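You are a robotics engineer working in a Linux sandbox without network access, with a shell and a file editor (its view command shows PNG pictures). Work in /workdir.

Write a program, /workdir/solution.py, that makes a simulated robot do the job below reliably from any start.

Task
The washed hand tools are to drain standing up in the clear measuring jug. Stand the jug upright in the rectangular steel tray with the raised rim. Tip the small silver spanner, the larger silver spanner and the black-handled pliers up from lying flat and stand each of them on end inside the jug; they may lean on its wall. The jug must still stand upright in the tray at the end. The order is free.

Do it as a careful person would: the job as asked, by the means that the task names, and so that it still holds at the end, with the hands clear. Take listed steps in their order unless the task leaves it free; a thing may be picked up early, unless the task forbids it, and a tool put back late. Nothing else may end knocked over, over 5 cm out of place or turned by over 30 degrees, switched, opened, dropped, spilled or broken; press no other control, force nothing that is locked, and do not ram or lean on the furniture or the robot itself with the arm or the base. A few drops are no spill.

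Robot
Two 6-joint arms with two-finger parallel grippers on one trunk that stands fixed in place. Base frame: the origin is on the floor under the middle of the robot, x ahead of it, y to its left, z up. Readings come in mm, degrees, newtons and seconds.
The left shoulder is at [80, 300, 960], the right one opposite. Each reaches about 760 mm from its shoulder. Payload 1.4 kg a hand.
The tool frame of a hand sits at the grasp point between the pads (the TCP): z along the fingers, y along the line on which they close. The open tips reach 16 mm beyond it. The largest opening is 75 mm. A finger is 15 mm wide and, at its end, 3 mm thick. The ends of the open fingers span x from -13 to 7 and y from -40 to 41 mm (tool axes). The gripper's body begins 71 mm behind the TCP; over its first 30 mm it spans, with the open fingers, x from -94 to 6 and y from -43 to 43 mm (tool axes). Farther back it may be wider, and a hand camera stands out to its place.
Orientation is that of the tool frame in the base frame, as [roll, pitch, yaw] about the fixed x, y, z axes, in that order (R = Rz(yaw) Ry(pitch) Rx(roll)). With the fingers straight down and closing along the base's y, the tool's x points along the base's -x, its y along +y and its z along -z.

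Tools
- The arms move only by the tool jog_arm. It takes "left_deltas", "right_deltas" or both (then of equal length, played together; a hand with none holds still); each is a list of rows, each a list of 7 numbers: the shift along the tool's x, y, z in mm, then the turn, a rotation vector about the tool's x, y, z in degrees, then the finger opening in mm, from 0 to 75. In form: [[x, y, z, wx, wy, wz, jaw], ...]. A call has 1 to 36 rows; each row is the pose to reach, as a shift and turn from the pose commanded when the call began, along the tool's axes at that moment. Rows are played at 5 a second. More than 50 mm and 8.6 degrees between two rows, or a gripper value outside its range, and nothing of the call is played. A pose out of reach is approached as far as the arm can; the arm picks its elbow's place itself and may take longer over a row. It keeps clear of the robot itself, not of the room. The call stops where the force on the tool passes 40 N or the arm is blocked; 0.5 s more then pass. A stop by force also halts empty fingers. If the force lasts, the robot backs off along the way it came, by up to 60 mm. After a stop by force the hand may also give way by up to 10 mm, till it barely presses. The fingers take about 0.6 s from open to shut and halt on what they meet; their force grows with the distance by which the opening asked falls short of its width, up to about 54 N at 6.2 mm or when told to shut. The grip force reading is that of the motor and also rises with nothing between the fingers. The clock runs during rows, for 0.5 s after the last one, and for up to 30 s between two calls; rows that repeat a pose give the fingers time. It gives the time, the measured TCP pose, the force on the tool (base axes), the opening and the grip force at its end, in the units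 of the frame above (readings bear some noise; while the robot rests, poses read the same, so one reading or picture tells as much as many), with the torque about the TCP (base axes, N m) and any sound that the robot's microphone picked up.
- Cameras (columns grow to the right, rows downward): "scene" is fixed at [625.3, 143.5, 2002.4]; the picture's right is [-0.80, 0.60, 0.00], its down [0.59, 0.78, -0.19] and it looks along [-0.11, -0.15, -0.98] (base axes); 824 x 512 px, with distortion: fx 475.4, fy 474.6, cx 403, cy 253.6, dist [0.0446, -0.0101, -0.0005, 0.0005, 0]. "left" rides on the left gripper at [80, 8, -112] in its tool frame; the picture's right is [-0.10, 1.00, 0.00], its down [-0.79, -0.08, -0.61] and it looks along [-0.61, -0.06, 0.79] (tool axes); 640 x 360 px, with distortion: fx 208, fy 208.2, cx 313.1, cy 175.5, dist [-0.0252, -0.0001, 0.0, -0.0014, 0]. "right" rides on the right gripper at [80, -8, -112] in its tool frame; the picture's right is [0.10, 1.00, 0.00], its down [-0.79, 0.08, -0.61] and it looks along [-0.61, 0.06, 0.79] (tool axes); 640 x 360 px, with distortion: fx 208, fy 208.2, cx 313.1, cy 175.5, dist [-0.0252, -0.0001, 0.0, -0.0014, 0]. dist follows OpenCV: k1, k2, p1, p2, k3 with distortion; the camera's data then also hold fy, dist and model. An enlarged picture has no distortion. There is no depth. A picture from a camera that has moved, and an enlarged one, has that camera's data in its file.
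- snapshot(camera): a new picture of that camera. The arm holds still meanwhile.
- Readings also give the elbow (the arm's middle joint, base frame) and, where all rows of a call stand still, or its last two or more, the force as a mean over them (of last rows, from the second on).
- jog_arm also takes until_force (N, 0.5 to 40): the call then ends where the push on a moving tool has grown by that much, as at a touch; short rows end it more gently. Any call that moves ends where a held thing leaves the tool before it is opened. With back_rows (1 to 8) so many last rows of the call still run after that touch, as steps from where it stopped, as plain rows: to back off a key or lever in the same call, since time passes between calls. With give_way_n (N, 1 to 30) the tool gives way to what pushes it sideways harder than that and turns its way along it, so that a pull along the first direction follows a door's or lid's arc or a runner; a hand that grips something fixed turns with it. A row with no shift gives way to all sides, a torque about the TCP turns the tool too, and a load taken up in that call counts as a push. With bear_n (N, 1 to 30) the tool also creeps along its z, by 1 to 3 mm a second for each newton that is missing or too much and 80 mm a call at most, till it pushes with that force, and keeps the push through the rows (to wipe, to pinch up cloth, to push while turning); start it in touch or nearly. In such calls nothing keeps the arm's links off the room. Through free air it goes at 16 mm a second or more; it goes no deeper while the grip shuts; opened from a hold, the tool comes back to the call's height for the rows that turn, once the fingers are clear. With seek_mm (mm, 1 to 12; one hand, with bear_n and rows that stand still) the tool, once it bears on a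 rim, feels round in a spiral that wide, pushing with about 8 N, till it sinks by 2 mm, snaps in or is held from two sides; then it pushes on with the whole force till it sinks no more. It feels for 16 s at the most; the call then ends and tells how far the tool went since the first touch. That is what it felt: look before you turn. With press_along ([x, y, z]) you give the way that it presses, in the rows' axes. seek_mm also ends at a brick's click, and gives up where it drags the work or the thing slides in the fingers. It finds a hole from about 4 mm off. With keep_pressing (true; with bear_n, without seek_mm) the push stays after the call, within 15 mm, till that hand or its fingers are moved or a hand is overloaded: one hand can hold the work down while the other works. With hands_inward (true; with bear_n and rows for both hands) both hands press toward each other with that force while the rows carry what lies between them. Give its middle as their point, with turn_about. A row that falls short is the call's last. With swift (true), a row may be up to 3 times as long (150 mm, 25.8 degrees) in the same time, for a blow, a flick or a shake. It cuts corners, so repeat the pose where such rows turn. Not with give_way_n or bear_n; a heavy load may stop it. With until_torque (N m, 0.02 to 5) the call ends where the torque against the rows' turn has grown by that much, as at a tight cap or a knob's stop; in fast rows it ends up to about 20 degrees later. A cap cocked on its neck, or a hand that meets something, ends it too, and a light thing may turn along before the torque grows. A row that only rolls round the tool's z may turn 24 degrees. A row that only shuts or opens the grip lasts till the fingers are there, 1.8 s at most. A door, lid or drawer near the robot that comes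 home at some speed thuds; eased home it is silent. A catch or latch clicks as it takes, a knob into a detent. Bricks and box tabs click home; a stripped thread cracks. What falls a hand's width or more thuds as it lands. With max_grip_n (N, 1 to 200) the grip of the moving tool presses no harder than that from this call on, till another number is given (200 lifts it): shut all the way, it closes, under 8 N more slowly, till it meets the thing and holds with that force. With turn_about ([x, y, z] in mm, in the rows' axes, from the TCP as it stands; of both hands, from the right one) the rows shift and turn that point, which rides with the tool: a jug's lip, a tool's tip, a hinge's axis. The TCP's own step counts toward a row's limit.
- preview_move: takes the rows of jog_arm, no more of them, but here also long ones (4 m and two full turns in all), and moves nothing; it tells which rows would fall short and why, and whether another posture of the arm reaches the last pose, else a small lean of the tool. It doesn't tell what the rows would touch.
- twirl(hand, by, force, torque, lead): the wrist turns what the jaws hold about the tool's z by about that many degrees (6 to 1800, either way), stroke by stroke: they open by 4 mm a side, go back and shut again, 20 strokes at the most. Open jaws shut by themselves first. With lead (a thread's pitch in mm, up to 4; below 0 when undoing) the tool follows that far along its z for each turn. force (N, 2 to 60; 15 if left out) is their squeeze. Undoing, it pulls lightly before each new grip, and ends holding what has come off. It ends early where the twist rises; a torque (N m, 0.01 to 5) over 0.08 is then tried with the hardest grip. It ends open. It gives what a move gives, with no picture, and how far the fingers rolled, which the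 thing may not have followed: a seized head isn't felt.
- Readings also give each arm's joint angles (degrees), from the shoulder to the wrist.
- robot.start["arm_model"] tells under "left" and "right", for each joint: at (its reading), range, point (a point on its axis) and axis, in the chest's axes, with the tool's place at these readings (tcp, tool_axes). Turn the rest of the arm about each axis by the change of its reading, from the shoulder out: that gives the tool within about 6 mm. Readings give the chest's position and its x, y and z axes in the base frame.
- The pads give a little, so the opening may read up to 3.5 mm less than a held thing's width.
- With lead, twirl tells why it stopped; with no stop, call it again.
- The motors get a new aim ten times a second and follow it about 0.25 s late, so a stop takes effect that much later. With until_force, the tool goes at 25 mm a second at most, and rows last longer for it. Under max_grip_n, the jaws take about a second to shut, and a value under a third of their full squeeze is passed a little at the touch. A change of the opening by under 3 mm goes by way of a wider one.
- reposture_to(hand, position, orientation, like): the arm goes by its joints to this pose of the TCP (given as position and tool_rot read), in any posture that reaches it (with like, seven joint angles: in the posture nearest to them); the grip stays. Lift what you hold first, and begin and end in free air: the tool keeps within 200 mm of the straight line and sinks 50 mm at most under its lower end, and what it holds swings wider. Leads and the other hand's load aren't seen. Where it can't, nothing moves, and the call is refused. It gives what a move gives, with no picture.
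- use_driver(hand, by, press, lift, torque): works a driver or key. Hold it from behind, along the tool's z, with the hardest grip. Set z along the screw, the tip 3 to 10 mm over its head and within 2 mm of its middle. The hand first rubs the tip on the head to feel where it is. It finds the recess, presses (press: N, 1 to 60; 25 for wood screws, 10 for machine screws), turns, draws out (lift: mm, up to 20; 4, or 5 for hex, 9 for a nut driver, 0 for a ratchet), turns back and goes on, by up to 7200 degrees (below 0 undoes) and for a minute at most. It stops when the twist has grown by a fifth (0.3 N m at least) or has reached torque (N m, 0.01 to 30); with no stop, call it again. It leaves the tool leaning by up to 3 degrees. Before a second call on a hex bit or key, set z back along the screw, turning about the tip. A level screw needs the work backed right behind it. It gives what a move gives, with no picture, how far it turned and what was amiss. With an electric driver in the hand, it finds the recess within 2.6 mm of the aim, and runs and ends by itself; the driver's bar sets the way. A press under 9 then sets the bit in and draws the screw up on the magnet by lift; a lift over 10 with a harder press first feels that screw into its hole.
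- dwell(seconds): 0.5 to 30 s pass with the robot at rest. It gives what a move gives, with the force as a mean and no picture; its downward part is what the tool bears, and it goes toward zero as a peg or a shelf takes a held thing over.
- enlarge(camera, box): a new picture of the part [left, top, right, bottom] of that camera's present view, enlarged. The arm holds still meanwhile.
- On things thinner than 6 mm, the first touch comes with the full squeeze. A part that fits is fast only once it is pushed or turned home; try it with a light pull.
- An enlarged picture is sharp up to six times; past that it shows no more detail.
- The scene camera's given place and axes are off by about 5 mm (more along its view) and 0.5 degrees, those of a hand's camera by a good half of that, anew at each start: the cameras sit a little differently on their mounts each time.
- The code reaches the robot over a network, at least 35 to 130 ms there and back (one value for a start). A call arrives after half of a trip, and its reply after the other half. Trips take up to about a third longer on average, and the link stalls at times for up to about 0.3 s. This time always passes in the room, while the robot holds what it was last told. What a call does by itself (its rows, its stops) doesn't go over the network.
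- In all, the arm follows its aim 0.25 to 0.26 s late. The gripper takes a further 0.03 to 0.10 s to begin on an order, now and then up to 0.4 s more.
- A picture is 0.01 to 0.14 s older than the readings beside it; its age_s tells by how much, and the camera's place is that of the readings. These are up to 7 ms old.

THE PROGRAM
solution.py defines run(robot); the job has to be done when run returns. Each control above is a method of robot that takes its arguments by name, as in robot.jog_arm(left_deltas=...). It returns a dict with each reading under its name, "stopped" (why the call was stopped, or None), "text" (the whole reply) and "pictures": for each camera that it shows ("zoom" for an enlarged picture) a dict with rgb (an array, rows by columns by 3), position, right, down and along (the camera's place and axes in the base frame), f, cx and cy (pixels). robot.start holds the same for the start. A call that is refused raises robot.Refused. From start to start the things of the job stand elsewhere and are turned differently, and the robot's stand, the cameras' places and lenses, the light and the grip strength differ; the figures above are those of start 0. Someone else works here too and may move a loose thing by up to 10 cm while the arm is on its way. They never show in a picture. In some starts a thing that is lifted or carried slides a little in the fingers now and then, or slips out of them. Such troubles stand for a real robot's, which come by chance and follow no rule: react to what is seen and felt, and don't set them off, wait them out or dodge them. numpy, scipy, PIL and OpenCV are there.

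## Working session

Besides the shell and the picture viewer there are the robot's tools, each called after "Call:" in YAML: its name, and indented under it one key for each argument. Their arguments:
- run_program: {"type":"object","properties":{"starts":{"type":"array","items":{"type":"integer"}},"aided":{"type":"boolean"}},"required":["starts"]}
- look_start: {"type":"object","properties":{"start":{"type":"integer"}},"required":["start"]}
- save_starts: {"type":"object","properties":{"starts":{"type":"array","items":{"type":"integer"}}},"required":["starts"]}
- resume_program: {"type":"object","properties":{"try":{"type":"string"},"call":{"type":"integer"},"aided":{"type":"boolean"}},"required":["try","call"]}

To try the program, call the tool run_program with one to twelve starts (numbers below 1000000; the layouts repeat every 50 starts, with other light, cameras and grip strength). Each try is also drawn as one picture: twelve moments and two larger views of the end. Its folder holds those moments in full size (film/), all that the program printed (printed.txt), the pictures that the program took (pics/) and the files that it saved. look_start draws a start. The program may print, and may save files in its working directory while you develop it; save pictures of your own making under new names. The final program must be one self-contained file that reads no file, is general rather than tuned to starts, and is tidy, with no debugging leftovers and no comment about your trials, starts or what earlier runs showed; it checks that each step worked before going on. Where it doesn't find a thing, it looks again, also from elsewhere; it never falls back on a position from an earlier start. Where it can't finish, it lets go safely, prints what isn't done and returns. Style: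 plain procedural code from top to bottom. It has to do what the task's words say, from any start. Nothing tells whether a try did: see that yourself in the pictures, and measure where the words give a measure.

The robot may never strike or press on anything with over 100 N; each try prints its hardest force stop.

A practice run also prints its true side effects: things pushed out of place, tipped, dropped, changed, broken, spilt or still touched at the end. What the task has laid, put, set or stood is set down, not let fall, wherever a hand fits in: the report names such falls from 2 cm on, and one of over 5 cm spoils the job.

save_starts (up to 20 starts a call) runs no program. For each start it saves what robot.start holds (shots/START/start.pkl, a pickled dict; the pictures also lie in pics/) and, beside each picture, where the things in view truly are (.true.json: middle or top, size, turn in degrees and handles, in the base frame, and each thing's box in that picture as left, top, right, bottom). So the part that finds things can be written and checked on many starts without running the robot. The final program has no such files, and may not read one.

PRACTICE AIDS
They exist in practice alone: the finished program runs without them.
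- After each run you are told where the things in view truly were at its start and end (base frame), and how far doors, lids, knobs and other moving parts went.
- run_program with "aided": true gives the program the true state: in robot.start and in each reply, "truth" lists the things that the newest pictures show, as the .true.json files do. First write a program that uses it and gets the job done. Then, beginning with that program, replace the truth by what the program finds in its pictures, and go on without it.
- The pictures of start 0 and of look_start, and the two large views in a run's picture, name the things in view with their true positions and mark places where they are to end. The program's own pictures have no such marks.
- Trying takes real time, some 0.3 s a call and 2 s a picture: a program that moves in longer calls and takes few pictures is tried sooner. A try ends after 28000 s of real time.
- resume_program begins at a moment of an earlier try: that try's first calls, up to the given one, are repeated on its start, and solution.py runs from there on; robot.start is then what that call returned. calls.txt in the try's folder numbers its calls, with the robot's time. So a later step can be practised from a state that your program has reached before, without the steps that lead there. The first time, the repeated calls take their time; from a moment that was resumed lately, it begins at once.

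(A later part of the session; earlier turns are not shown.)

```bash
cd /workdir; cat src/p1.py src/p2.py src/p3.py
```

```text
"""Stand the measuring jug in the tray, then stand two spanners and the pliers in the jug.

Lengths are in mm and angles in degrees. A pose is a pair (position, rotation matrix) in the
base frame; the place of a thing on the bench is (x, y, yaw).
"""
import cv2
import numpy as np
from scipy.fft import fft2, ifft2, next_fast_len
from scipy.ndimage import map_coordinates
from scipy.optimize import least_squares, minimize
from scipy.spatial import cKDTree
from scipy.spatial.transform import Rotation

BENCH = 900.0
UP = np.array([0.0, 0.0, 1.0])
SIDE = {"left": 1.0, "right": -1.0}


# ---------------------------------------------------------------- geometry

def unit(v):
    v = np.asarray(v, float)
    return v / (np.linalg.norm(v, axis=-1, keepdims=True) + 1e-12)


def wrap(angle):
    return (angle + 180) % 360 - 180


def azimuth(v):
    return np.degrees(np.arctan2(v[1], v[0]))


def turn(vector):
    return Rotation.from_rotvec(vector, degrees=True).as_matrix()


def turn_vector(R):
    return Rotation.from_matrix(R).as_rotvec(degrees=True)


def rot_x(angle):
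    c, s = np.cos(np.radians(angle)), np.sin(np.radians(angle))
    return np.array([[1, 0, 0], [0, c, -s], [0, s, c]])


def rot_y(angle):
    c, s = np.cos(np.radians(angle)), np.sin(np.radians(angle))
    return np.array([[c, 0, s], [0, 1, 0], [-s, 0, c]])


def rot_z(angle):
    c, s = np.cos(np.radians(angle)), np.sin(np.radians(angle))
    return np.array([[c, -s, 0], [s, c, 0], [0, 0, 1]])


def on_bench(place):
    return np.array([place[0], place[1], BENCH]), rot_z(place[2])


def apply(pose, points):
    return np.asarray(points, float) @ pose[1].T + pose[0]


def chain(a, b):
    return a[0] + a[1] @ b[0], a[1] @ b[1]


def inverse(pose):
    return -pose[1].T @ pose[0], pose[1].T


def shifted(pose, shift):
    return pose[0] + shift, pose[1]


# ---------------------------------------------------------------- shapes of the things

JUG_HEIGHT, JUG_RIM, JUG_BASE = 145.0, 59.0, 49.7
JUG_FLOOR = 4.0
TRAY_HALF, TRAY_HEIGHT, TRAY_FLOOR = np.array([119.0, 89.0]), 18.0, 4.0


def arc(x, y, radius, z, start=0, end=360):
    a = np.radians(np.linspace(start, end, max(6, int(abs(end - start) / 6))))
    return np.c_[x + radius * np.cos(a), y + radius * np.sin(a), np.full(len(a), z)]


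def polyline(points, z):
    return np.c_[np.array(points, float), np.full(len(points), z)]


def outline(curves, step=2.0):
    """Evenly spaced points, their tangents and their weights along (curve, weight) pairs."""
    points, tangents, weights = [], [], []
    for curve, weight in curves:
        run = np.r_[0, np.cumsum(np.linalg.norm(np.diff(curve, axis=0), axis=1))]
        count = max(1, round(run[-1] / step))
        at = (np.arange(count) + 0.5) * run[-1] / count
        behind, ahead = (np.stack([np.interp(at + d, run, c) for c in curve.T], 1) for d in (-0.3, 0.3))
        points.append((behind + ahead) / 2)
        tangents.append(unit(ahead - behind))
        weights.append(np.full(count, float(weight)))
    return np.vstack(points), np.vstack(tangents), np.concatenate(weights)


def spanner_outline(ring, ring_out, ring_in, head, head_out, gap, half_widths, z):
    xs = [ring + 0.85 * ring_out, ring + ring_out + 8, head - head_out - 20, head - head_out - 8,
          head - 0.78 * head_out]
    mouth = np.degrees(np.arcsin(gap / head_out))
    curves = [(arc(ring, 0, ring_out, z + 1, 38, 322), 1), (arc(ring, 0, ring_in, z + 3), 1),
              (arc(head, 0, head_out, z, 15 + mouth, 140), 1), (arc(head, 0, head_out, z, 15 - mouth, -140), 1)]
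    for s in (1, -1):
        jaw = polyline([[-1, s * gap], [0.85 * head_out, s * gap]], z + 1) @ rot_z(15).T + [head, 0, 0]
        curves += [(polyline(np.c_[xs, s * np.array(half_widths)], z), 0.5), (jaw, 1)]
    return outline(curves)


HANDLE_A = np.array([[-88, 38.7], [-70, 38.7], [-60, 38.1], [-50, 36.1], [-40, 32.8], [-20, 24.3],
                     [0, 15.2], [13.5, 8.9]])
HANDLE_B = np.array([[-92.5, -12.3], [-80, -15.1], [-70, -17.1], [-60, -18.1], [-50, -18.2], [-40, -17.7],
                     [-20, -15.2], [0, -11.6], [13, -9.2]])


def pliers_outline():
    curves = [(arc(38.2, 0, 8.4, 9), 1)]
    for middle in (HANDLE_A, HANDLE_B):
        across = 5 * unit(np.gradient(middle, axis=0)) @ [[0, 1], [-1, 0]]
        one, other = middle + across, middle - across
        curves += [(polyline(one, 6), 0.7), (polyline(other, 6), 0.7),
                   (polyline([one[0], other[0]], 6), 2), (polyline([one[-1], other[-1]], 7), 1)]
    for edge in ([[14.4, 10.4], [30, 5]], [[12, 4.7], [22, 0.5]], [[12, -5.2], [30, 3.5]],
                 [[15, -10.9], [31, -5]], [[44, 7], [49.5, 8.4], [80, 4.7]], [[44, -7.4], [49.5, -7.9], [78, -4.5]],
                 [[80, 3.1], [87, 3.2]], [[78.5, -3], [86, -3.2]], [[55, 0], [78, 0]]):
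        curves.append((polyline(edge, 7), 1))
    return outline(curves)


def tray_outline(eye=None):
    """The tray's rim; with the eye's place in its frame, also the foot of the walls that face the eye."""
    corners = [arc(*(signs * (TRAY_HALF - 12)), 12, TRAY_HEIGHT - 1, 90 * i, 90 * i + 90)
               for i, signs in enumerate(np.array([[1, 1], [-1, 1], [-1, -1], [1, -1]]))]
    points, tangents, weights = outline([(np.vstack(corners + [corners[0][:1]]), 1)], 5)
    inward = np.cross(UP, tangents)
    facing = ((eye - points) * inward).sum(1) > 0 if eye is not None else np.zeros(len(points), bool)
    foot = points + 6.5 * inward - 10.5 * UP
    return np.vstack([points, foot[facing]]), np.vstack([tangents, tangents[facing]]), np.r_[weights, weights[facing]]


def jug_outline(eye=None):
    """The jug's edges, its handle toward +x; with the eye's place in its frame, also its flanks."""
    spout = [[-41.7, 41.7], [-56, 23.5], [-67, 9.5], [-71, 3], [-71, -3], [-67, -9.5], [-56, -23.5], [-41.7, -41.7]]
    curves = [(arc(0, 0, JUG_RIM, JUG_HEIGHT - 1, -135, 135), 1), (polyline(spout, JUG_HEIGHT - 1), 1.5),
              (arc(0, 0, JUG_BASE, 3), 0.7), (arc(0, 0, 41.5, 2), 0.3)]
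    curves += [(polyline([[62, y], [88, y]], 133), 2) for y in (11, -11)]
    if eye is not None:
        bar = np.array([94.0, 0, 0])
        section = np.array([6.5, 11, 0])
        across = section * unit(section * np.cross(UP, eye - bar))
        curves += [(bar + s * across + np.outer([35, 120], UP), 0.5) for s in (1, -1)]
        reach = JUG_BASE + (JUG_RIM - JUG_BASE) * eye[2] / JUG_HEIGHT
        if np.hypot(eye[0], eye[1]) > 1.1 * reach:
            spread = np.degrees(np.arccos(reach / np.hypot(eye[0], eye[1])))
            flank = np.array([[JUG_BASE, 0, 5], [JUG_RIM - 2, 0, 120]])
            curves += [(flank @ rot_z(azimuth(eye) + s * spread).T, 0.5) for s in (1, -1)]
    return outline(curves, 4)


OUTLINES = {
    "small spanner": spanner_outline(-62.3, 8.2, 5.7, 61, 11.5, 5.1, [5.2, 4.5, 5.4, 6.3, 7.4], 3.5),
    "large spanner": spanner_outline(-76.2, 10.8, 7.3, 75, 15, 6.6, [6.9, 6.1, 7.2, 8.3, 9.7], 4.5),
    "pliers": pliers_outline(),
    "tray": tray_outline(),
    "jug": jug_outline(),
}
TOOLS = ("small spanner", "large spanner", "pliers")


def shape_of(name, flipped=False):
    """The outline of a thing; a flipped tool lies on its other face."""
    points, tangents, weights = OUTLINES[name]
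    mirror = [1, -1 if flipped else 1, 1]
    return points * mirror, tangents * mirror, weights


# ---------------------------------------------------------------- pictures

def project(picture, points):
    """Pixel places of points; those behind the camera or far to its side land outside the picture."""
    d = np.asarray(points, float) - picture["position"]
    depth = np.maximum(d @ picture["along"], 1e-3)
    x, y = np.clip(d @ picture["right"] / depth, -2.4, 2.4), np.clip(d @ picture["down"] / depth, -2, 2)
    if "dist" in picture:
        k1, k2, p1, p2, k3 = picture["dist"]
        r = np.minimum(x * x + y * y, 4)
        gain = 1 + r * (k1 + r * (k2 + r * k3))
        x, y = x * gain + 2 * p1 * x * y + p2 * (r + 2 * x * x), y * gain + p1 * (r + 2 * y * y) + 2 * p2 * x * y
    return np.stack([picture["cx"] + picture["f"] * x, picture["cy"] + picture.get("fy", picture["f"]) * y], -1)


def visible(picture, pixels, border=3):
    """Which of these pixels lie in the picture and are not hidden by the robot."""
    rows, columns = picture["rgb"].shape[:2]
    seen = ((pixels >= border) & (pixels < [columns - border, rows - border])).all(-1)
    if "hidden" in picture:
        seen[seen] = ~picture["hidden"][tuple(pixels[seen][:, ::-1].astype(int).T)]
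    return seen


def log_grey(picture):
    return np.log(picture["rgb"].astype(np.float32).mean(2) + 12)


def edge_field(grey, valid=None, blur=1.0):
    """Edge directions as complex numbers of doubled angle, of length 1 at clear edges."""
    grey = cv2.GaussianBlur(grey, (0, 0), blur)
    slope = cv2.Sobel(grey, cv2.CV_32F, 1, 0) + 1j * cv2.Sobel(grey, cv2.CV_32F, 0, 1)
    valid = np.ones(grey.shape, bool) if valid is None else valid
    size = np.abs(slope).astype(np.float32)
    nearby = cv2.resize(cv2.medianBlur(size[::6, ::6].copy(), 5), size.shape[::-1])
    noise = 2.5 * np.minimum(nearby, np.median(size[valid])) + 0.008
    return (-slope ** 2 / (size ** 2 + noise ** 2) * valid).astype(np.complex64)


def smooth(field, sigma):
    return cv2.GaussianBlur(field.real.copy(), (0, 0), sigma) + 1j * cv2.GaussianBlur(field.imag.copy(), (0, 0), sigma)


def edges(picture, spread):
    """The picture's edge field, spread over so many pixels."""
    cache = picture.setdefault("edges", {})
    if 0 not in cache:
        cache[0] = edge_field(log_grey(picture))
    if spread not in cache:
        cache[spread] = smooth(cache[0], spread)
    return cache[spread]


def match(picture, shape, pose, spread):
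    """How well the picture's edges follow the shape at this pose: about 0 by chance, 1 at best."""
    points, tangents, weights = shape
    pixels = project(picture, apply(pose, points))
    step = project(picture, apply(pose, points + 0.3 * tangents)) - pixels
    seen = visible(picture, pixels)
    direction = np.exp(-2j * np.arctan2(step[seen, 1], step[seen, 0]))
    found = map_coordinates(edges(picture, spread), pixels[seen, ::-1].T, order=1)
    least_seen = picture.get("least seen", 0.6) * weights.sum()
    return float((found * direction).real @ weights[seen] / max(weights[seen].sum(), least_seen))


def best_fit(score, scales, spreads, draws=0, pull=0.002):
    """The parameters near zero, of about these sizes, that give the best score(parameters, spread)."""
    scales = np.array(scales, float)
    starts = np.vstack([np.zeros(len(scales)), np.random.default_rng(0).normal(size=(draws, len(scales)))])
    ranked = sorted(starts, key=lambda s: pull * s @ s - score(s * scales, spreads[0]))
    results = []
    for x in ranked[:3]:
        for spread in spreads:
            simplex = x + np.vstack([np.zeros(len(x)), np.eye(len(x))]) * 0.4 * (spread + 0.5) / (spreads[0] + 0.5)
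            result = minimize(lambda s: pull * s @ s - score(s * scales, spread), x, method="Nelder-Mead",
                              options={"initial_simplex": simplex, "xatol": 0.02, "fatol": 1e-3})
            x = result.x
        results.append((result.fun, x * scales))
    x = min(results, key=lambda r: r[0])[1]
    return x, score(x, spreads[-1])


# ---------------------------------------------------------------- finding things

AREA = np.array([[270.0, -680.0], [830.0, 680.0]])
CELL = 2


def plan_field(pictures, height):
    """The edge field of a level plane over the work area, rows along y and columns along x."""
    xs, ys = (np.arange(low, high) for low, high in AREA.T)
    grid = np.stack([*np.meshgrid(xs, ys), np.full((len(ys), len(xs)), height)], -1)
    total, cover = 0, 1e-6
    for picture in pictures:
        pixels = project(picture, grid).astype(np.float32)
        valid = visible(picture, pixels, 5)
        if valid.any():
            grey = cv2.remap(log_grey(picture), pixels, None, cv2.INTER_LINEAR, borderMode=cv2.BORDER_REPLICATE)
            total, cover = total + edge_field(grey, valid), cover + valid
    field = smooth(total / cover + np.zeros(grid.shape[:2], np.complex64), 1.2)
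    return field[::CELL, ::CELL]


def search(pictures, name, flipped=False, count=5, fields=None):
    """The places in the work area where the pictures look most like the thing, best first."""
    points, tangents, weights = shape_of(name, flipped)
    fields = {} if fields is None else fields
    layers = np.where(points[:, 2] > 100, JUG_HEIGHT - 3, np.where(points[:, 2] > 15, TRAY_HEIGHT, 4))
    columns, rows = ((AREA[1] - AREA[0]) / CELL).astype(int)
    size = next_fast_len(rows + 40), next_fast_len(columns + 40)
    for layer in set(layers) - set(fields):
        fields[layer] = fft2(plan_field(pictures, BENCH + layer).astype(np.complex64), size)
    best, best_yaw = np.full((rows, columns), -1.0), np.zeros((rows, columns))
    for yaw in np.arange(0, 180 if name == "tray" else 360, 6 if name == "jug" else 3):
        cells = np.round(points @ rot_z(yaw).T / CELL).astype(int)
        directions = np.exp(2j * np.radians(azimuth(tangents.T) + yaw)) * weights / weights.sum()
        spectrum = 0
        for layer in set(layers):
            stamp, part = np.zeros(size, np.complex64), layers == layer
            np.add.at(stamp, (cells[part, 1], cells[part, 0]), directions[part])
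            spectrum = spectrum + fields[layer] * fft2(stamp).conj()
        score = ifft2(spectrum).real[:rows, :columns]
        best_yaw[score > best] = yaw
        best = np.maximum(best, score)
    found = []
    for _ in range(count):
        row, column = np.unravel_index(best.argmax(), best.shape)
        found.append((best[row, column], np.r_[AREA[0] + CELL * np.array([column, row]), best_yaw[row, column]]))
        best[max(row - 5, 0):row + 6, max(column - 5, 0):column + 6] = -1
    return found


def refine(picture, name, place, flipped=False, reach=(2.5, 2.5, 2.0), draws=0):
    """The place near the given one at which the thing fits the picture best, and how well it fits."""
    shape = shape_of(name, flipped)
    if name == "jug":
        shape = jug_outline(apply(inverse(on_bench(place)), picture["position"]))
    x, score = best_fit(lambda x, spread: match(picture, shape, on_bench(place + x), spread),
                        reach, (3, 1), draws)
    return score, place + x


# ---------------------------------------------------------------- the arms

JOINT_LOW = np.array([-148.0, -88.0, 30.0, -88.0, 2.0, -118.0])
JOINT_HIGH = np.array([173.0, 118.0, 175.0, 88.0, 178.0, 118.0])
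UPPER_ARM, FOREARM, WRIST, TCP = 264.0, np.array([-60.0, 0, 245.0]), 73.8, np.array([44.0, 0, 166.6])
MAST = np.zeros(3)
PARKED = np.array([-70.0, -15.0, 95.0, 70.0, 90.0, 0.0])


def arm_base(hand):
    return np.array([60.0, 300.0 * SIDE[hand], 960.0])


def forward(hand, q):
    """The pose of the hand at these six joint angles."""
    s = SIDE[hand]
    heading = rot_z(-s * q[0])
    R = rot_y(q[1] + q[2] + q[3])
    wrist = [20, 0, 0] + UPPER_ARM * rot_y(q[1])[:, 2] + rot_y(q[1] + q[2]) @ FOREARM + WRIST * R[:, 2]
    R = heading @ R @ rot_x(-s * (q[4] - 90)) @ rot_z(-s * q[5])
    return arm_base(hand) + heading @ wrist + R @ TCP, R


def backward(hand, pose):
    """The joint angles for a pose of the hand, or None where the arm is too short."""
    s = SIDE[hand]
    wrist = pose[0] - pose[1] @ TCP - arm_base(hand)
    heading = azimuth(wrist)
    M = rot_z(-heading) @ pose[1]
    pitch = np.arctan2(M[0, 2], M[2, 2]) % (2 * np.pi)
    out, up = np.hypot(wrist[0], wrist[1]) - 20 - WRIST * np.sin(pitch), wrist[2] - WRIST * np.cos(pitch)
    span, forearm = np.hypot(out, up), np.hypot(FOREARM[0], FOREARM[2])
    if not 100 < span < UPPER_ARM + forearm:
        return None
    shoulder = np.arctan2(out, up) - np.arccos((span ** 2 + UPPER_ARM ** 2 - forearm ** 2) / (2 * UPPER_ARM * span))
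    elbow = (np.arccos((span ** 2 - UPPER_ARM ** 2 - forearm ** 2) / (2 * UPPER_ARM * forearm))
             + np.arctan2(-FOREARM[0], FOREARM[2]))
    rest = np.degrees([shoulder, elbow, pitch - shoulder - elbow, s * np.arcsin(M[1, 2]), -s * np.arctan2(M[1, 0], M[1, 1])])
    return np.r_[-s * heading, rest] + [0, 0, 0, 0, 90, 0]


def new_arm(hand):
    """An arm's state: its calibration, the pose last commanded, the opening and the last reply."""
    return {"hand": hand, "offsets": np.zeros(6), "shift": np.zeros(3), "aim": None, "jaw": 75.0, "reply": None}


def true_pose(arm, q):
    return shifted(forward(arm["hand"], q + arm["offsets"]), arm["shift"])


def joints_for(arm, pose):
    q = backward(arm["hand"], shifted(pose, -arm["shift"]))
    return None if q is None else q - arm["offsets"]


def slack(arm, pose):
    """By how many degrees the tightest joint is short of its end at this pose."""
    q = joints_for(arm, pose)
    return -99.0 if q is None else float(np.minimum(q - JOINT_LOW, JOINT_HIGH - q).min())


def read_pose(arm):
    hand, reply = arm["hand"], arm["reply"]
    return np.array(reply[hand + "_position"]), Rotation.from_euler("xyz", reply[hand + "_tool_rot"], degrees=True).as_matrix()


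def read_joints(arm):
    return np.delete(np.array(arm["reply"][arm["hand"] + "_joint angles"]), 2)


def hand_pose(arm):
    return true_pose(arm, read_joints(arm))


def finger_points(opening, side):
    sections = [(16, -5, 3), (4, -16, 5), (-8, -27, 8), (-20, -38, 11), (-32, -50, 15), (-48, -70, 20),
                (-60, -100, 25), (-70, -100, 25)]
    return np.array([[x, side * (opening / 2 + d), z] for z, back, thickness in sections
                     for x in np.linspace(6.5, back, int((6.5 - back) / 25) + 2) for d in (0, thickness)])


PALM = np.array([[x, y, z] for x in (7, -25, -60, -95) for y in (-43, -20, 0, 20, 43) for z in (-68, -90)], float)
MOTORS = np.vstack([arc(-44, 0, 31, z)[:-1:7] for z in (-115, -150, -195)])
CAMERA = np.array([[x, y, z] for x, z in ((107, -124), (88, -139), (93, -104), (74, -119), (45, -112), (15, -112))
                   for y in (-20, 0, 20)], float)


def hand_points(opening):
    return np.vstack([finger_points(opening, 1), finger_points(opening, -1), PALM, MOTORS, CAMERA])


def covered(picture, bodies):
    """The mask of the pixels that these convex bodies, each given by points, cover in a picture."""
    mask = np.zeros(picture["rgb"].shape[:2], np.uint8)
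    for points in bodies:
        cv2.fillConvexPoly(mask, cv2.convexHull(project(picture, points).astype(np.int32)), 1)
    return cv2.dilate(mask, np.ones((11, 11), np.uint8)) > 0


def gripper_bodies(opening):
    return [finger_points(opening, 1), finger_points(opening, -1), np.vstack([PALM, MOTORS[:9]])]


def moved_picture(picture, motion):
    """The same picture, its camera's pose changed by a rigid motion."""
    axes = {axis: motion[1] @ picture[axis] for axis in ("right", "down", "along")}
    return {**picture, **axes, "position": apply(motion, picture["position"])}


def hand_view(picture, hand, q, opening):
    """A hand camera's picture with the camera given in the tool frame and the hand masked out."""
    view = moved_picture(picture, inverse(forward(hand, q)))
    return {**view, "q": q, "edges": {}, "hidden": covered(view, gripper_bodies(opening))}


# ---------------------------------------------------------------- calibration of a hand

def straight_lines(view):
    """The picture's straight edges, as normals of their planes of sight (tool axes) and lengths."""
    grey = (255 * (view["rgb"].mean(2) / 255) ** 0.55).astype(np.uint8)
    ends = cv2.createLineSegmentDetector(cv2.LSD_REFINE_STD, 0.8, 0.6, 1.2).detect(grey)[0].reshape(-1, 2, 2)
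    lengths = np.linalg.norm(ends[:, 0] - ends[:, 1], axis=1)
    middles = np.clip(ends.mean(1), 0, np.array(grey.shape[::-1]) - 1).astype(int)
    keep = (lengths > 16) & ~view["hidden"][middles[:, 1], middles[:, 0]]
    lens = np.array([[view["f"], 0, view["cx"]], [0, view["fy"], view["cy"]], [0, 0, 1]])
    flat = cv2.undistortPoints(ends[keep].reshape(-1, 1, 2).astype(float), lens, np.array(view["dist"], float))
    rays = flat.reshape(-1, 2, 2) @ np.array([view["right"], view["down"]]) + view["along"]
    return unit(np.cross(rays[:, 0], rays[:, 1])), lengths[keep]


def calibrate_turn(arm, views, tray_yaw):
    """Joint offsets with which the straight edges run along the room's and the tray's axes."""
    directions = np.hstack([np.eye(3), rot_z(tray_yaw)[:, :2]])
    lines = [straight_lines(view) for view in views]
    lengths = np.concatenate([line[1] for line in lines])
    spread = np.array([[0.8, 0, 0, 0], [0, 0.3, 0, 0], [0, 0.3, 0, 0], [0, 2.4, 0, 0], [0, 0, 2.5, 0], [0, 0, 0, 4.0]])

    def score(x, tolerance):
        normals = np.vstack([line[0] @ forward(arm["hand"], view["q"] + spread @ x)[1].T
                             for view, line in zip(views, lines)])
        miss = np.abs(normals @ directions).min(1) / (0.004 * tolerance + 0.25 / lengths)
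        return np.average(np.exp(-0.5 * miss ** 2), weights=np.minimum(lengths, 100))

    x, fit = best_fit(score, np.ones(4), (5, 2.5, 1), draws=600)
    return spread @ x, fit


def seen_near(view, pose, things):
    """One shape, in the base frame, of all the edges of the things near a hand at this pose."""
    parts = []
    for name, thing in things.items():
        frame = on_bench(thing["place"])
        eye = apply(chain(inverse(frame), pose), view["position"])
        points, tangents, weights = tray_outline(eye) if name == "tray" else shape_of(name, thing["flipped"])
        parts.append((apply(frame, points), tangents @ frame[1].T, weights / weights.sum() * (3 if name == "tray" else 1)))
    points, tangents, weights = (np.concatenate(part) for part in zip(*parts))
    near = np.linalg.norm(points - pose[0], axis=1) < 350
    return points[near], tangents[near], weights[near]


def calibrate(arm, views, things):
    """Sets the arm's joint offsets and shift so that its views agree with the scene; gives the fit."""
    offsets, turn_fit = calibrate_turn(arm, views, things["tray"]["place"][2])
    shapes = [seen_near(view, forward(arm["hand"], view["q"] + offsets), things) for view in views]

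    def varied(x):
        return {**arm, "shift": x[:3], "offsets": offsets + [x[3], x[4], x[5], x[6] - x[4] - x[5], x[7], x[8]]}

    def score(x, spread):
        trial = varied(np.r_[x, np.zeros(9 - len(x))])
        return np.mean([match(view, shape, inverse(true_pose(trial, view["q"])), spread)
                        for view, shape in zip(views, shapes)])

    shift, _ = best_fit(score, (12, 12, 10), (4, 2, 1), draws=900)
    x, fit = best_fit(lambda x, spread: score(x + np.r_[shift, np.zeros(6)], spread),
                      (5, 5, 3, 0.25, 0.6, 0.6, 0.25, 0.25, 0.25), (2.5, 1))
    arm.update(varied(x + np.r_[shift, np.zeros(6)]))
    return turn_fit, fit
```

```bash
cd /workdir; cat src/p4.py src/p5.py
```

```text
# ---------------------------------------------------------------- room to move

def box_distance(points, low, high):
    beyond = np.maximum(np.array(low) - points, points - np.array(high))
    return np.linalg.norm(np.maximum(beyond, 0), axis=1) + np.minimum(beyond.max(1), 0)


def jug_distance(points, place):
    """Distances from the jug's wall, handle and spout."""
    p = apply(inverse(on_bench(place)), points) - TRAY_FLOOR * UP
    radius = np.interp(p[:, 2], [0, JUG_HEIGHT], [JUG_BASE, JUG_RIM])
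    wall = np.hypot(np.hypot(p[:, 0], p[:, 1]) - radius, np.maximum(p[:, 2] - JUG_HEIGHT, 0))
    handle, spout = box_distance(p, (60, -11, 28), (101, 11, 138)), box_distance(p, (-72, -14, 125), (-60, 14, 145))
    return np.minimum.reduce([wall, handle, spout])


def tray_distance(points, place):
    """Distances from the tray's rim."""
    p = apply(inverse(on_bench(place)), points)
    aside = box_distance(p[:, :2], 2 - TRAY_HALF, TRAY_HALF - 2)
    return np.hypot(aside, np.maximum(p[:, 2] - TRAY_HEIGHT, 0)) - 3


def tool_points(name, thing):
    return shape_of(name, thing["flipped"])[0][::3]


def tool_distance(points, name, thing, pose):
    return cKDTree(tool_points(name, thing)).query(apply(inverse(pose), points), distance_upper_bound=80)[0].min() - 3


def clearance(world, points, names):
    """The least distance between these points and the named things."""
    things, least = world["things"], 999.0
    for name in names:
        if name in TOOLS and name in things:
            least = min(least, tool_distance(points, name, things[name], on_bench(things[name]["place"])))
        elif name in world["standing"] and "jug" in things:
            thing = world["standing"][name]
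            least = min(least, tool_distance(points, name, thing, chain(on_bench(things["jug"]["place"]), thing["pose"])))
        elif name in things:
            least = min(least, (jug_distance if name == "jug" else tray_distance)(points, things[name]["place"]).min())
    return least


def all_but(*names):
    return [name for name in OUTLINES if name not in names]


def open_space(world, points, floor, names):
    """The least distance from the things, from a level and from the back and the ends of the bench."""
    back = box_distance(points, (world["edge"] + 420, -2000, 0), (2000, 2000, BENCH + 300))
    ends = box_distance(np.abs(points), (world["edge"], 720, 0), (2000, 2000, BENCH + 100))
    return min(clearance(world, points, names), points[:, 2].min() - floor, back.min(), ends.min())


# ---------------------------------------------------------------- moving an arm

def eased(start, path):
    """The same path with shorter steps at its ends, so that the soft joints swing less."""
    speeds = np.minimum(1, np.minimum(np.arange(1, len(path) + 5), np.arange(len(path) + 4, 0, -1)) / 5)
    along = np.cumsum(speeds) / speeds.sum() * len(path)
    return np.stack([np.interp(along, np.arange(len(path) + 1), joint) for joint in np.vstack([start, path]).T], 1)


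def play(robot, arm, path, opening=None):
    """Moves the arm through these joint angles; False where it was stopped on the way."""
    hand = arm["hand"]
    arm["jaw"] = arm["jaw"] if opening is None else float(opening)
    while len(path):
        back = inverse(forward(hand, arm["aim"]))
        turned = [np.linalg.norm(turn_vector(back[1] @ forward(hand, q)[1])) > 130 for q in path[:32]]
        count = (turned + [True]).index(True)
        part, path = eased(arm["aim"], path[:count]) if count > 1 else path[:1], path[count:]
        steps = [chain(back, forward(hand, q)) for q in part]
        rows = [[*map(float, p), *map(float, turn_vector(R)), arm["jaw"]] for p, R in steps]
        arm["reply"], arm["aim"] = robot.jog_arm(**{hand + "_deltas": rows}), part[-1]
        if arm["reply"]["stopped"]:
            arm["aim"] = read_joints(arm)
            return False
    return True


def joint_steps(hand, start, goal, step=35):
    """Joint angles from the start to the goal, so close that the hand makes short, even steps."""
    poses = [forward(hand, q) for q in np.linspace(start, goal, 9)]
    need = max(max(np.linalg.norm(a[0] - b[0]) / step, np.linalg.norm(turn_vector(a[1].T @ b[1])) / 6)
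               for a, b in zip(poses, poses[1:]))
    return list(np.linspace(start, goal, int(8 * need) + 2)[1:])


def steps_through(arm, waypoints, step=35):
    waypoints = [arm["aim"], *waypoints]
    legs = [(a, b) for a, b in zip(waypoints, waypoints[1:]) if np.abs(a - b).max() > 0.01]
    return [q for a, b in legs for q in joint_steps(arm["hand"], a, b, step)] or [waypoints[-1]]


def within_reach(arm, pose, most=60):
    """The pose itself or, where the arm needs it, the pose with the fingers leaning outward."""
    axis = unit(np.cross(pose[0] - arm_base(arm["hand"]), UP))
    for lean in range(most):
        leaning = pose[0], turn(axis * lean) @ pose[1]
        if slack(arm, leaning) > 0.5:
            return leaning
    return None


def aimed_pose(arm):
    return true_pose(arm, arm["aim"])


def poses_between(start, goal, count):
    twist = turn_vector(goal[1] @ start[1].T)
    return [(start[0] + t * (goal[0] - start[0]), turn(t * twist) @ start[1]) for t in np.arange(1, count + 1) / count]


def follow(robot, arm, poses, step=20, opening=None):
    """Moves the hand through these poses; False where one is out of reach or the move was stopped."""
    poses = [within_reach(arm, pose) for pose in poses]
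    if any(pose is None for pose in poses):
        return False
    return play(robot, arm, steps_through(arm, [joints_for(arm, pose) for pose in poses], step), opening)


def move(robot, arm, pose, step=20, opening=None):
    """Moves the hand to a pose along a straight line."""
    start = aimed_pose(arm)
    count = int(np.linalg.norm(pose[0] - start[0]) / step) + 1
    return follow(robot, arm, poses_between(start, pose, count), step + 1, opening)


def move_by(robot, arm, shift, step=20):
    return move(robot, arm, shifted(aimed_pose(arm), shift), step)


def grip_width(arm):
    return arm["reply"][arm["hand"] + "_grip_width"]


def holding(arm):
    return arm["jaw"] == 0 and grip_width(arm) > 2.5


def set_jaws(robot, arm, opening):
    play(robot, arm, [arm["aim"]], opening)


def lag(arm):
    """Where the hand is, counted from where it was told to be."""
    return hand_pose(arm)[0] - aimed_pose(arm)[0]


def lower_to_touch(robot, arm, lowest, press):
    """Goes down in short steps till the hand stays so far above its command; False where it felt nothing."""
    heights = [hand_pose(arm)[0][2]]
    while heights[-1] > lowest and lag(arm)[2] < press + 12 and move_by(robot, arm, -4 * UP):
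        heights.append(hand_pose(arm)[0][2])
        if len(heights) > 2 and heights[-3] - heights[-1] < 3 and lag(arm)[2] > press:
            return True
    return lag(arm)[2] >= press + 12


def let_go(robot, arm):
    """Sets down whatever the hand still holds, right where it is, and lifts the hand off it."""
    if holding(arm):
        lower_to_touch(robot, arm, BENCH, 6)
        set_jaws(robot, arm, 40)
        move_by(robot, arm, 65 * UP, 12)


def route(world, arm, goal, floor, load):
    """Waypoints to the goal on which the hand and its load stay clear, raised no more than needed."""
    points = np.vstack([hand_points(arm["jaw"]), *([load[1]] if load else [])])
    names = all_but(load[0]) if load else all_but()
    ends = [true_pose(arm, q) for q in (arm["aim"], goal)]
    end_room = [open_space(world, apply(pose, points), floor, names) for pose in ends]

    def shortfall(q):
        pose = true_pose(arm, q)
        need = min(45 if load else 30, *(room - 6 + 0.25 * np.linalg.norm(pose[0] - end[0]) for room, end in zip(end_room, ends)))
        return need - open_space(world, apply(pose, points), floor, names)

    raises, raising = (0, 6, 12, 20, 30, 42, 60, 80), np.array([0, 0.6, 0.7, 0, 0, 0])
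    best = np.inf, None
    for first, last in sorted(((a, b) for a in raises for b in raises), key=sum):
        waypoints = [np.maximum(q - up * raising, JOINT_LOW + 1) for q, up in ((arm["aim"], first), (goal, last))]
        worst = max(shortfall(q) for q in steps_through(arm, waypoints + [goal]))
        best = min(best, (worst, waypoints + [goal]), key=lambda b: b[0])
        if worst <= 0:
            break
    return best[1]


def travel(robot, world, arm, pose, floor=BENCH, load=None, opening=None):
    """Takes the hand to a pose round the things; a load is (name, its points in the tool frame)."""
    pose = within_reach(arm, pose)
    if pose is None:
        return False
    waypoints = route(world, arm, joints_for(arm, pose), floor, load)
    return play(robot, arm, steps_through(arm, waypoints, 25 if load else 40), opening)


def settle_parked(robot, arm):
    """Sets the arm's command to the parked pose outright, which clears any error left by a stop."""
    position, R = forward(arm["hand"], PARKED)
    angles = Rotation.from_matrix(R).as_euler("xyz", degrees=True)
    arm["reply"] = robot.reposture_to(hand=arm["hand"], position=position.tolist(), orientation=angles.tolist())
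    arm["aim"] = PARKED


def park(robot, world, arm):
    """Takes the empty hand up and out of the scene camera's view of the bench."""
    if arm["aim"] is not PARKED:
        travel(robot, world, arm, true_pose(arm, PARKED), BENCH + JUG_HEIGHT)
        settle_parked(robot, arm)


def clear_hands(robot, world):
    for arm in world["arms"].values():
        let_go(robot, arm)
    for arm in sorted(world["arms"].values(), key=lambda arm: arm["jaw"]):
        park(robot, world, arm)


def first_parking(robot, arms):
    rows = [[10 * i, 0, -30 * i, 0, 0, 0, 75] for i in range(1, 5)]
    for hand, arm in arms.items():
        if robot.start[hand + "_position"][2] < BENCH + 100:
            robot.jog_arm(**{hand + "_deltas": rows})
        settle_parked(robot, arm)


# ---------------------------------------------------------------- looking at the bench

LEAST_FIT = {"tray": 0.6, "jug": 0.4, "large spanner": 0.54, "small spanner": 0.56, "pliers": 0.5}
LEAST_CROSSWISE_FIT = {"large spanner": 0.35, "small spanner": 0.38, "pliers": 0.12}


def zoom(robot, world, point, width):
    """An enlarged scene picture round a point, about so many mm wide."""
    scene = world["scene"]
    size = np.array(scene["rgb"].shape[1::-1], float)
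    half = size / 2 * min(1, width * scene["f"] / ((point - scene["position"]) @ scene["along"]) / size[0])
    middle = np.clip(project(scene, point), half, size - half)
    return robot.enlarge(camera="scene", box=[int(v) for v in (*(middle - half), *(middle + half))])["pictures"]["zoom"]


def zoom_on(robot, world, name, place):
    height = JUG_HEIGHT / 2 if name == "jug" else 0
    return zoom(robot, world, on_bench(place)[0] + height * UP, {"tray": 480, "jug": 400}.get(name, 330))


def hand_picture(robot, arm):
    """A new picture of the hand's camera, with the camera given in the tool frame."""
    hand = arm["hand"]
    picture = robot.snapshot(camera=hand)["pictures"][hand]
    return hand_view(picture, hand, read_joints(arm), grip_width(arm))


def viewpoint(world, arm, target, roll):
    """A pose above the height of the jug from which the hand's camera looks at the target."""
    heading = azimuth(target - arm_base(arm["hand"]))
    for distance in (190, 230, 270, 320, 380):
        for pitch in range(165, 110, -5):
            R = rot_z(heading - 0.2 * roll) @ rot_y(pitch) @ rot_z(roll)
            pose = target - R @ [25, 0, distance], R
            if slack(arm, pose) > 4 and open_space(world, apply(pose, hand_points(75)), BENCH + JUG_HEIGHT, TOOLS) > 25:
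                return pose
    return None


def views_of(robot, world, arm, targets):
    """Hand camera pictures of these (point, roll) pairs."""
    views = []
    for target, roll in targets:
        pose = viewpoint(world, arm, target, roll)
        if pose is not None and travel(robot, world, arm, pose, floor=BENCH + JUG_HEIGHT, opening=75):
            views.append(hand_picture(robot, arm))
    park(robot, world, arm)
    return views


def least_fit(world, name):
    """The fit at which a thing counts as found; tools standing in the jug hide some of its edges."""
    return LEAST_FIT[name] - (0.035 * len(world["standing"]) if name == "jug" else 0)


def impossible(world, name, place, flipped):
    """Whether a thing at this place would be off the bench, or only another view of one already known."""
    if world["edge seen"] and place[0] < world["edge"] - 5:
        return True
    if name not in TOOLS:
        return False
    things, points = world["things"], apply(on_bench(place), shape_of(name, flipped)[0][::8])
    if "jug" in things and np.linalg.norm(points[:, :2] - things["jug"]["place"][:2], axis=1).min() < JUG_BASE - 12:
        return True
    others = [other for other in TOOLS if other != name and other in things]
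    return np.mean([clearance(world, point[None], others) < 3 for point in points]) > 0.5


def has_ends(picture, name, place, flipped):
    """Whether a tool's crosswise edges show too; any long straight thing would match the others."""
    points, tangents, weights = shape_of(name, flipped)
    crosswise = points, tangents, weights * tangents[:, 1] ** 2
    return name not in TOOLS or match(picture, crosswise, on_bench(place), 1) > LEAST_CROSSWISE_FIT[name]


def best_find(world, name, pictures, closer_look, fields):
    """The thing where the pictures suggest it and a closer look bears it out, or None."""
    faces = (False, True) if name in TOOLS else (False,)
    guesses = [(score, place, flipped) for flipped in faces for score, place in search(pictures, name, flipped, 10, fields)]
    guesses = sorted((g for g in guesses if not impossible(world, name, *g[1:])), key=lambda g: -g[0])
    best = None
    for score, place, flipped in guesses[:8]:
        if score > 0.5 * least_fit(world, name) and (best is None or score > best["fit"] - 0.2):
            picture = closer_look(place)
            fit, place = refine(picture, name, place, flipped)
            if fit > (best["fit"] if best else least_fit(world, name)) and has_ends(picture, name, place, flipped):
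                best = {"place": place, "flipped": flipped, "fit": fit}
    return best


def find_edge(world, tiles):
    """The bench's front edge: the last long line across the view in front of the middles of all the things."""
    front = min(thing["place"][0] for thing in world["things"].values())
    field = plan_field(tiles, BENCH).real
    middle = len(field) // 2
    lines = -np.median(field[middle - 200:middle + 200].reshape(8, 50, -1).mean(1), axis=0)
    xs = AREA[0, 0] + CELL * np.arange(len(lines))
    lines[xs > front] = 0
    peaks = (lines > max(0.15, 0.35 * lines.max())) & (lines >= np.roll(lines, 1)) & (lines >= np.roll(lines, -1))
    return float(xs[peaks].max()) if peaks.any() else front - 30


def missing(world):
    return [name for name in LEAST_FIT if name not in world["things"] and name not in world["standing"]]


def survey(robot, world, names=tuple(LEAST_FIT)):
    """Brings the places of the things up to date from the scene camera; drops those not seen."""
    things, tiles, fields = world["things"], [], {}
    for name, thing in [item for item in things.items() if item[0] in names]:
        picture = zoom_on(robot, world, name, thing["place"])
        fit, place = max((refine(picture, name, thing["place"], thing["flipped"], reach, draws)
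                          for reach, draws in (((5, 5, 4), 300), ((16, 16, 12), 2500))), key=lambda found: found[0])
        unmoved = np.abs(place - thing["place"]).max() < 2
        if fit > (0.75 if unmoved else 1) * max(least_fit(world, name), thing["fit"] - 0.1 if name in TOOLS else 0):
            thing["place"] = place
        else:
            del things[name]
    for name in [name for name in missing(world) if name in names]:
        tiles = tiles or [zoom(robot, world, np.array([560, y, BENCH]), 820) for y in (-400, -130, 130, 400)]
        found = best_find(world, name, tiles, lambda place: zoom_on(robot, world, name, place), fields)
        if found:
            things[name] = found
    if tiles and things and not world["edge seen"]:
        world["edge"], world["edge seen"] = find_edge(world, tiles), True


def look_around(robot, world, arms):
    """Looks through the hands' cameras for the things that the scene camera does not show."""
    for hand, arm in arms.items():
        if missing(world):
            spots = [(110, 440), (240, 380), (110, 260), (240, 190), (90, 40), (230, 10)]
            targets = [(np.array([world["edge"] + x, SIDE[hand] * y, BENCH]), 0) for x, y in spots]
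            pictures = [moved_picture(view, true_pose(arm, view["q"])) for view in views_of(robot, world, arm, targets)]
            for name in missing(world):
                finds = [best_find(world, name, [picture], lambda place: picture, {}) for picture in pictures]
                if any(finds):
                    world["things"][name] = max(filter(None, finds), key=lambda found: found["fit"])


def calibrate_hand(robot, world, arm):
    """Calibrates a hand on the tray and the tools, with other views again where the fit is poor."""
    side = SIDE[arm["hand"]]
    for rolls in ((-80, 0, 80), (-50, 30, 100), (-100, -25, 55)):
        if "tray" not in world["things"]:
            break
        before = {name: thing["place"] for name, thing in world["things"].items() if name != "jug"}
        targets = [(on_bench(before["tray"])[0], roll) for roll in rolls]
        spanners = [on_bench(before[name])[0] for name in TOOLS[:2] if name in before]
        targets += [(point, roll) for point, roll in zip(spanners, (95, -95)) if point[1] * side > 0]
        views = views_of(robot, world, arm, targets)
        survey(robot, world)
        still = {name: thing for name, thing in world["things"].items()
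                 if name in before and np.linalg.norm(thing["place"][:2] - before[name][:2]) < 4}
        if "tray" in still and len(views) >= 2 and calibrate(arm, views, still)[1] > 0.3:
            return True
    return False


def doubted_before(thing):
    """Notes a doubt about a thing's place; True where an earlier doubt has proved groundless."""
    thing["doubts"] = thing.get("doubts", 0) + 1
    return thing["doubts"] > 1


def still_there(robot, world, arm, name):
    """False where the scene camera, looking past the arm, shows that the jug or the tray has moved."""
    thing, pose = world["things"][name], hand_pose(arm)
    wrist = apply(pose, -TCP) + arc(0, 0, 60, 0)
    elbow = np.array(arm["reply"][arm["hand"] + "_elbow"]) + arc(0, 0, 60, 0)
    bodies = [apply(pose, body) for body in (*gripper_bodies(arm["jaw"]), MOTORS, CAMERA)]
    picture = zoom_on(robot, world, name, thing["place"])
    picture.update({"hidden": covered(picture, bodies + [np.vstack([wrist, elbow, bodies[3]])]), "least seen": 0.3})
    if refine(picture, name, thing["place"], reach=(1, 1, 1))[0] > 0.6 * least_fit(world, name):
        return True
    in_sight = visible(picture, project(picture, apply(on_bench(thing["place"]), OUTLINES[name][0]))).mean() > 0.5
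    elsewhere = best_find(world, name, [picture], lambda place: {**picture, "least seen": 0.6}, {})
    return not (in_sight or elsewhere) or doubted_before(thing)


def seen_from_hand(robot, arm, name, thing, pose):
    """How well the hand's camera finds a lying tool, and the pose at it as a steep enough view corrects it."""
    picture, shape = placed_picture(robot, arm), shape_of(name, thing["flipped"])

    def varied(x):
        return shifted(on_bench(thing["place"] + x[:3]), x[3] * UP)

    x, fit = best_fit(lambda x, spread: match(picture, shape, varied(x), spread), (6, 6, 1.5, 7), (4, 2, 1), 900)
    seen = chain(varied(x), chain(inverse(on_bench(thing["place"])), pose))
    sight = unit(apply(seen, [0, 0, 16]) - picture["position"])
    return fit, shifted(seen, -x[3] * sight / sight[2]) if sight[2] < -0.8 else pose


def side_viewpoint(world, arm, heading, keep_off):
    """A pose from which the hand's camera looks over the jug, square to a heading and away from a point; or None."""
    jug = on_bench(world["things"]["jug"]["place"])[0]
    for aside in (0, 15, -15, 30, -30, 45, -45):
        for distance in (360, 410, 320):
            for pitch, roll in ((pitch, roll) for roll in (0, 15, -15, 30, -30) for pitch in (125, 135, 115, 145)):
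                R = rot_z(heading - 90 * SIDE[arm["hand"]] + aside) @ rot_y(pitch) @ rot_z(roll)
                pose = jug - R @ [45, 0, distance], R
                points = apply(pose, hand_points(75))
                if (slack(arm, pose) > 4 and open_space(world, points, BENCH + 80, all_but()) > 40
                        and all(np.linalg.norm((points - point)[:, :2], axis=1).min() > 180 for point in (keep_off, MAST))):
                    return pose
    return None


def placed_picture(robot, arm):
    """A new picture of the hand's camera, with the camera given in the base frame."""
    return moved_picture(hand_picture(robot, arm), hand_pose(arm))


def hanging_grip(empty, picture, arm, name, thing, grip):
    """How well two side views, without and with the held tool, show it; and the grip as it has turned in the fingers."""
    hand, lying, pivot = hand_pose(arm), inverse(grip["pose"]), np.array([0, 0, 14.0])
    holder = covered(picture, [apply(hand, body) for body in (*gripper_bodies(10), MOTORS, CAMERA)])
    change = {**picture, "hidden": picture["hidden"] | holder, "edges": {0: edge_field(log_grey(picture) - log_grey(empty))}}
    points, tangents, weights = shape_of(name, thing["flipped"])
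    shape = np.vstack([points * [1, 1, 0.3], points * [1, 1, 1.7]]), np.vstack([tangents, tangents]), np.r_[weights, weights]

    def turned(x):
        R = rot_y(-x[0]) @ turn(x[1] * lying[1][:, 0])
        return chain((pivot - R @ pivot, R), lying)

    def score(x, spread):
        return match(change, shape, shifted(chain(hand, turned(x)), x[2] * picture["right"] + x[3] * picture["down"]), spread)

    x, fit = best_fit(score, (16, 25 if name == "pliers" else 2, 6, 5), (2, 0.7), 1500, 0.004)
    return fit, {**grip, "pose": inverse(turned(x))}


def change_in_jug(before, after, place):
    """The area of the jug, in square mm, that looks different in two pictures of the same view."""
    inside = covered(before, [apply(on_bench(place), np.vstack([arc(0, 0, JUG_BASE, 0), arc(0, 0, JUG_RIM, JUG_HEIGHT)]))])
    changed = np.abs(cv2.GaussianBlur(log_grey(after) - log_grey(before), (0, 0), 2)) > 0.15
    return (changed & inside).sum() * (np.linalg.norm(on_bench(place)[0] - before["position"]) / before["f"]) ** 2
```

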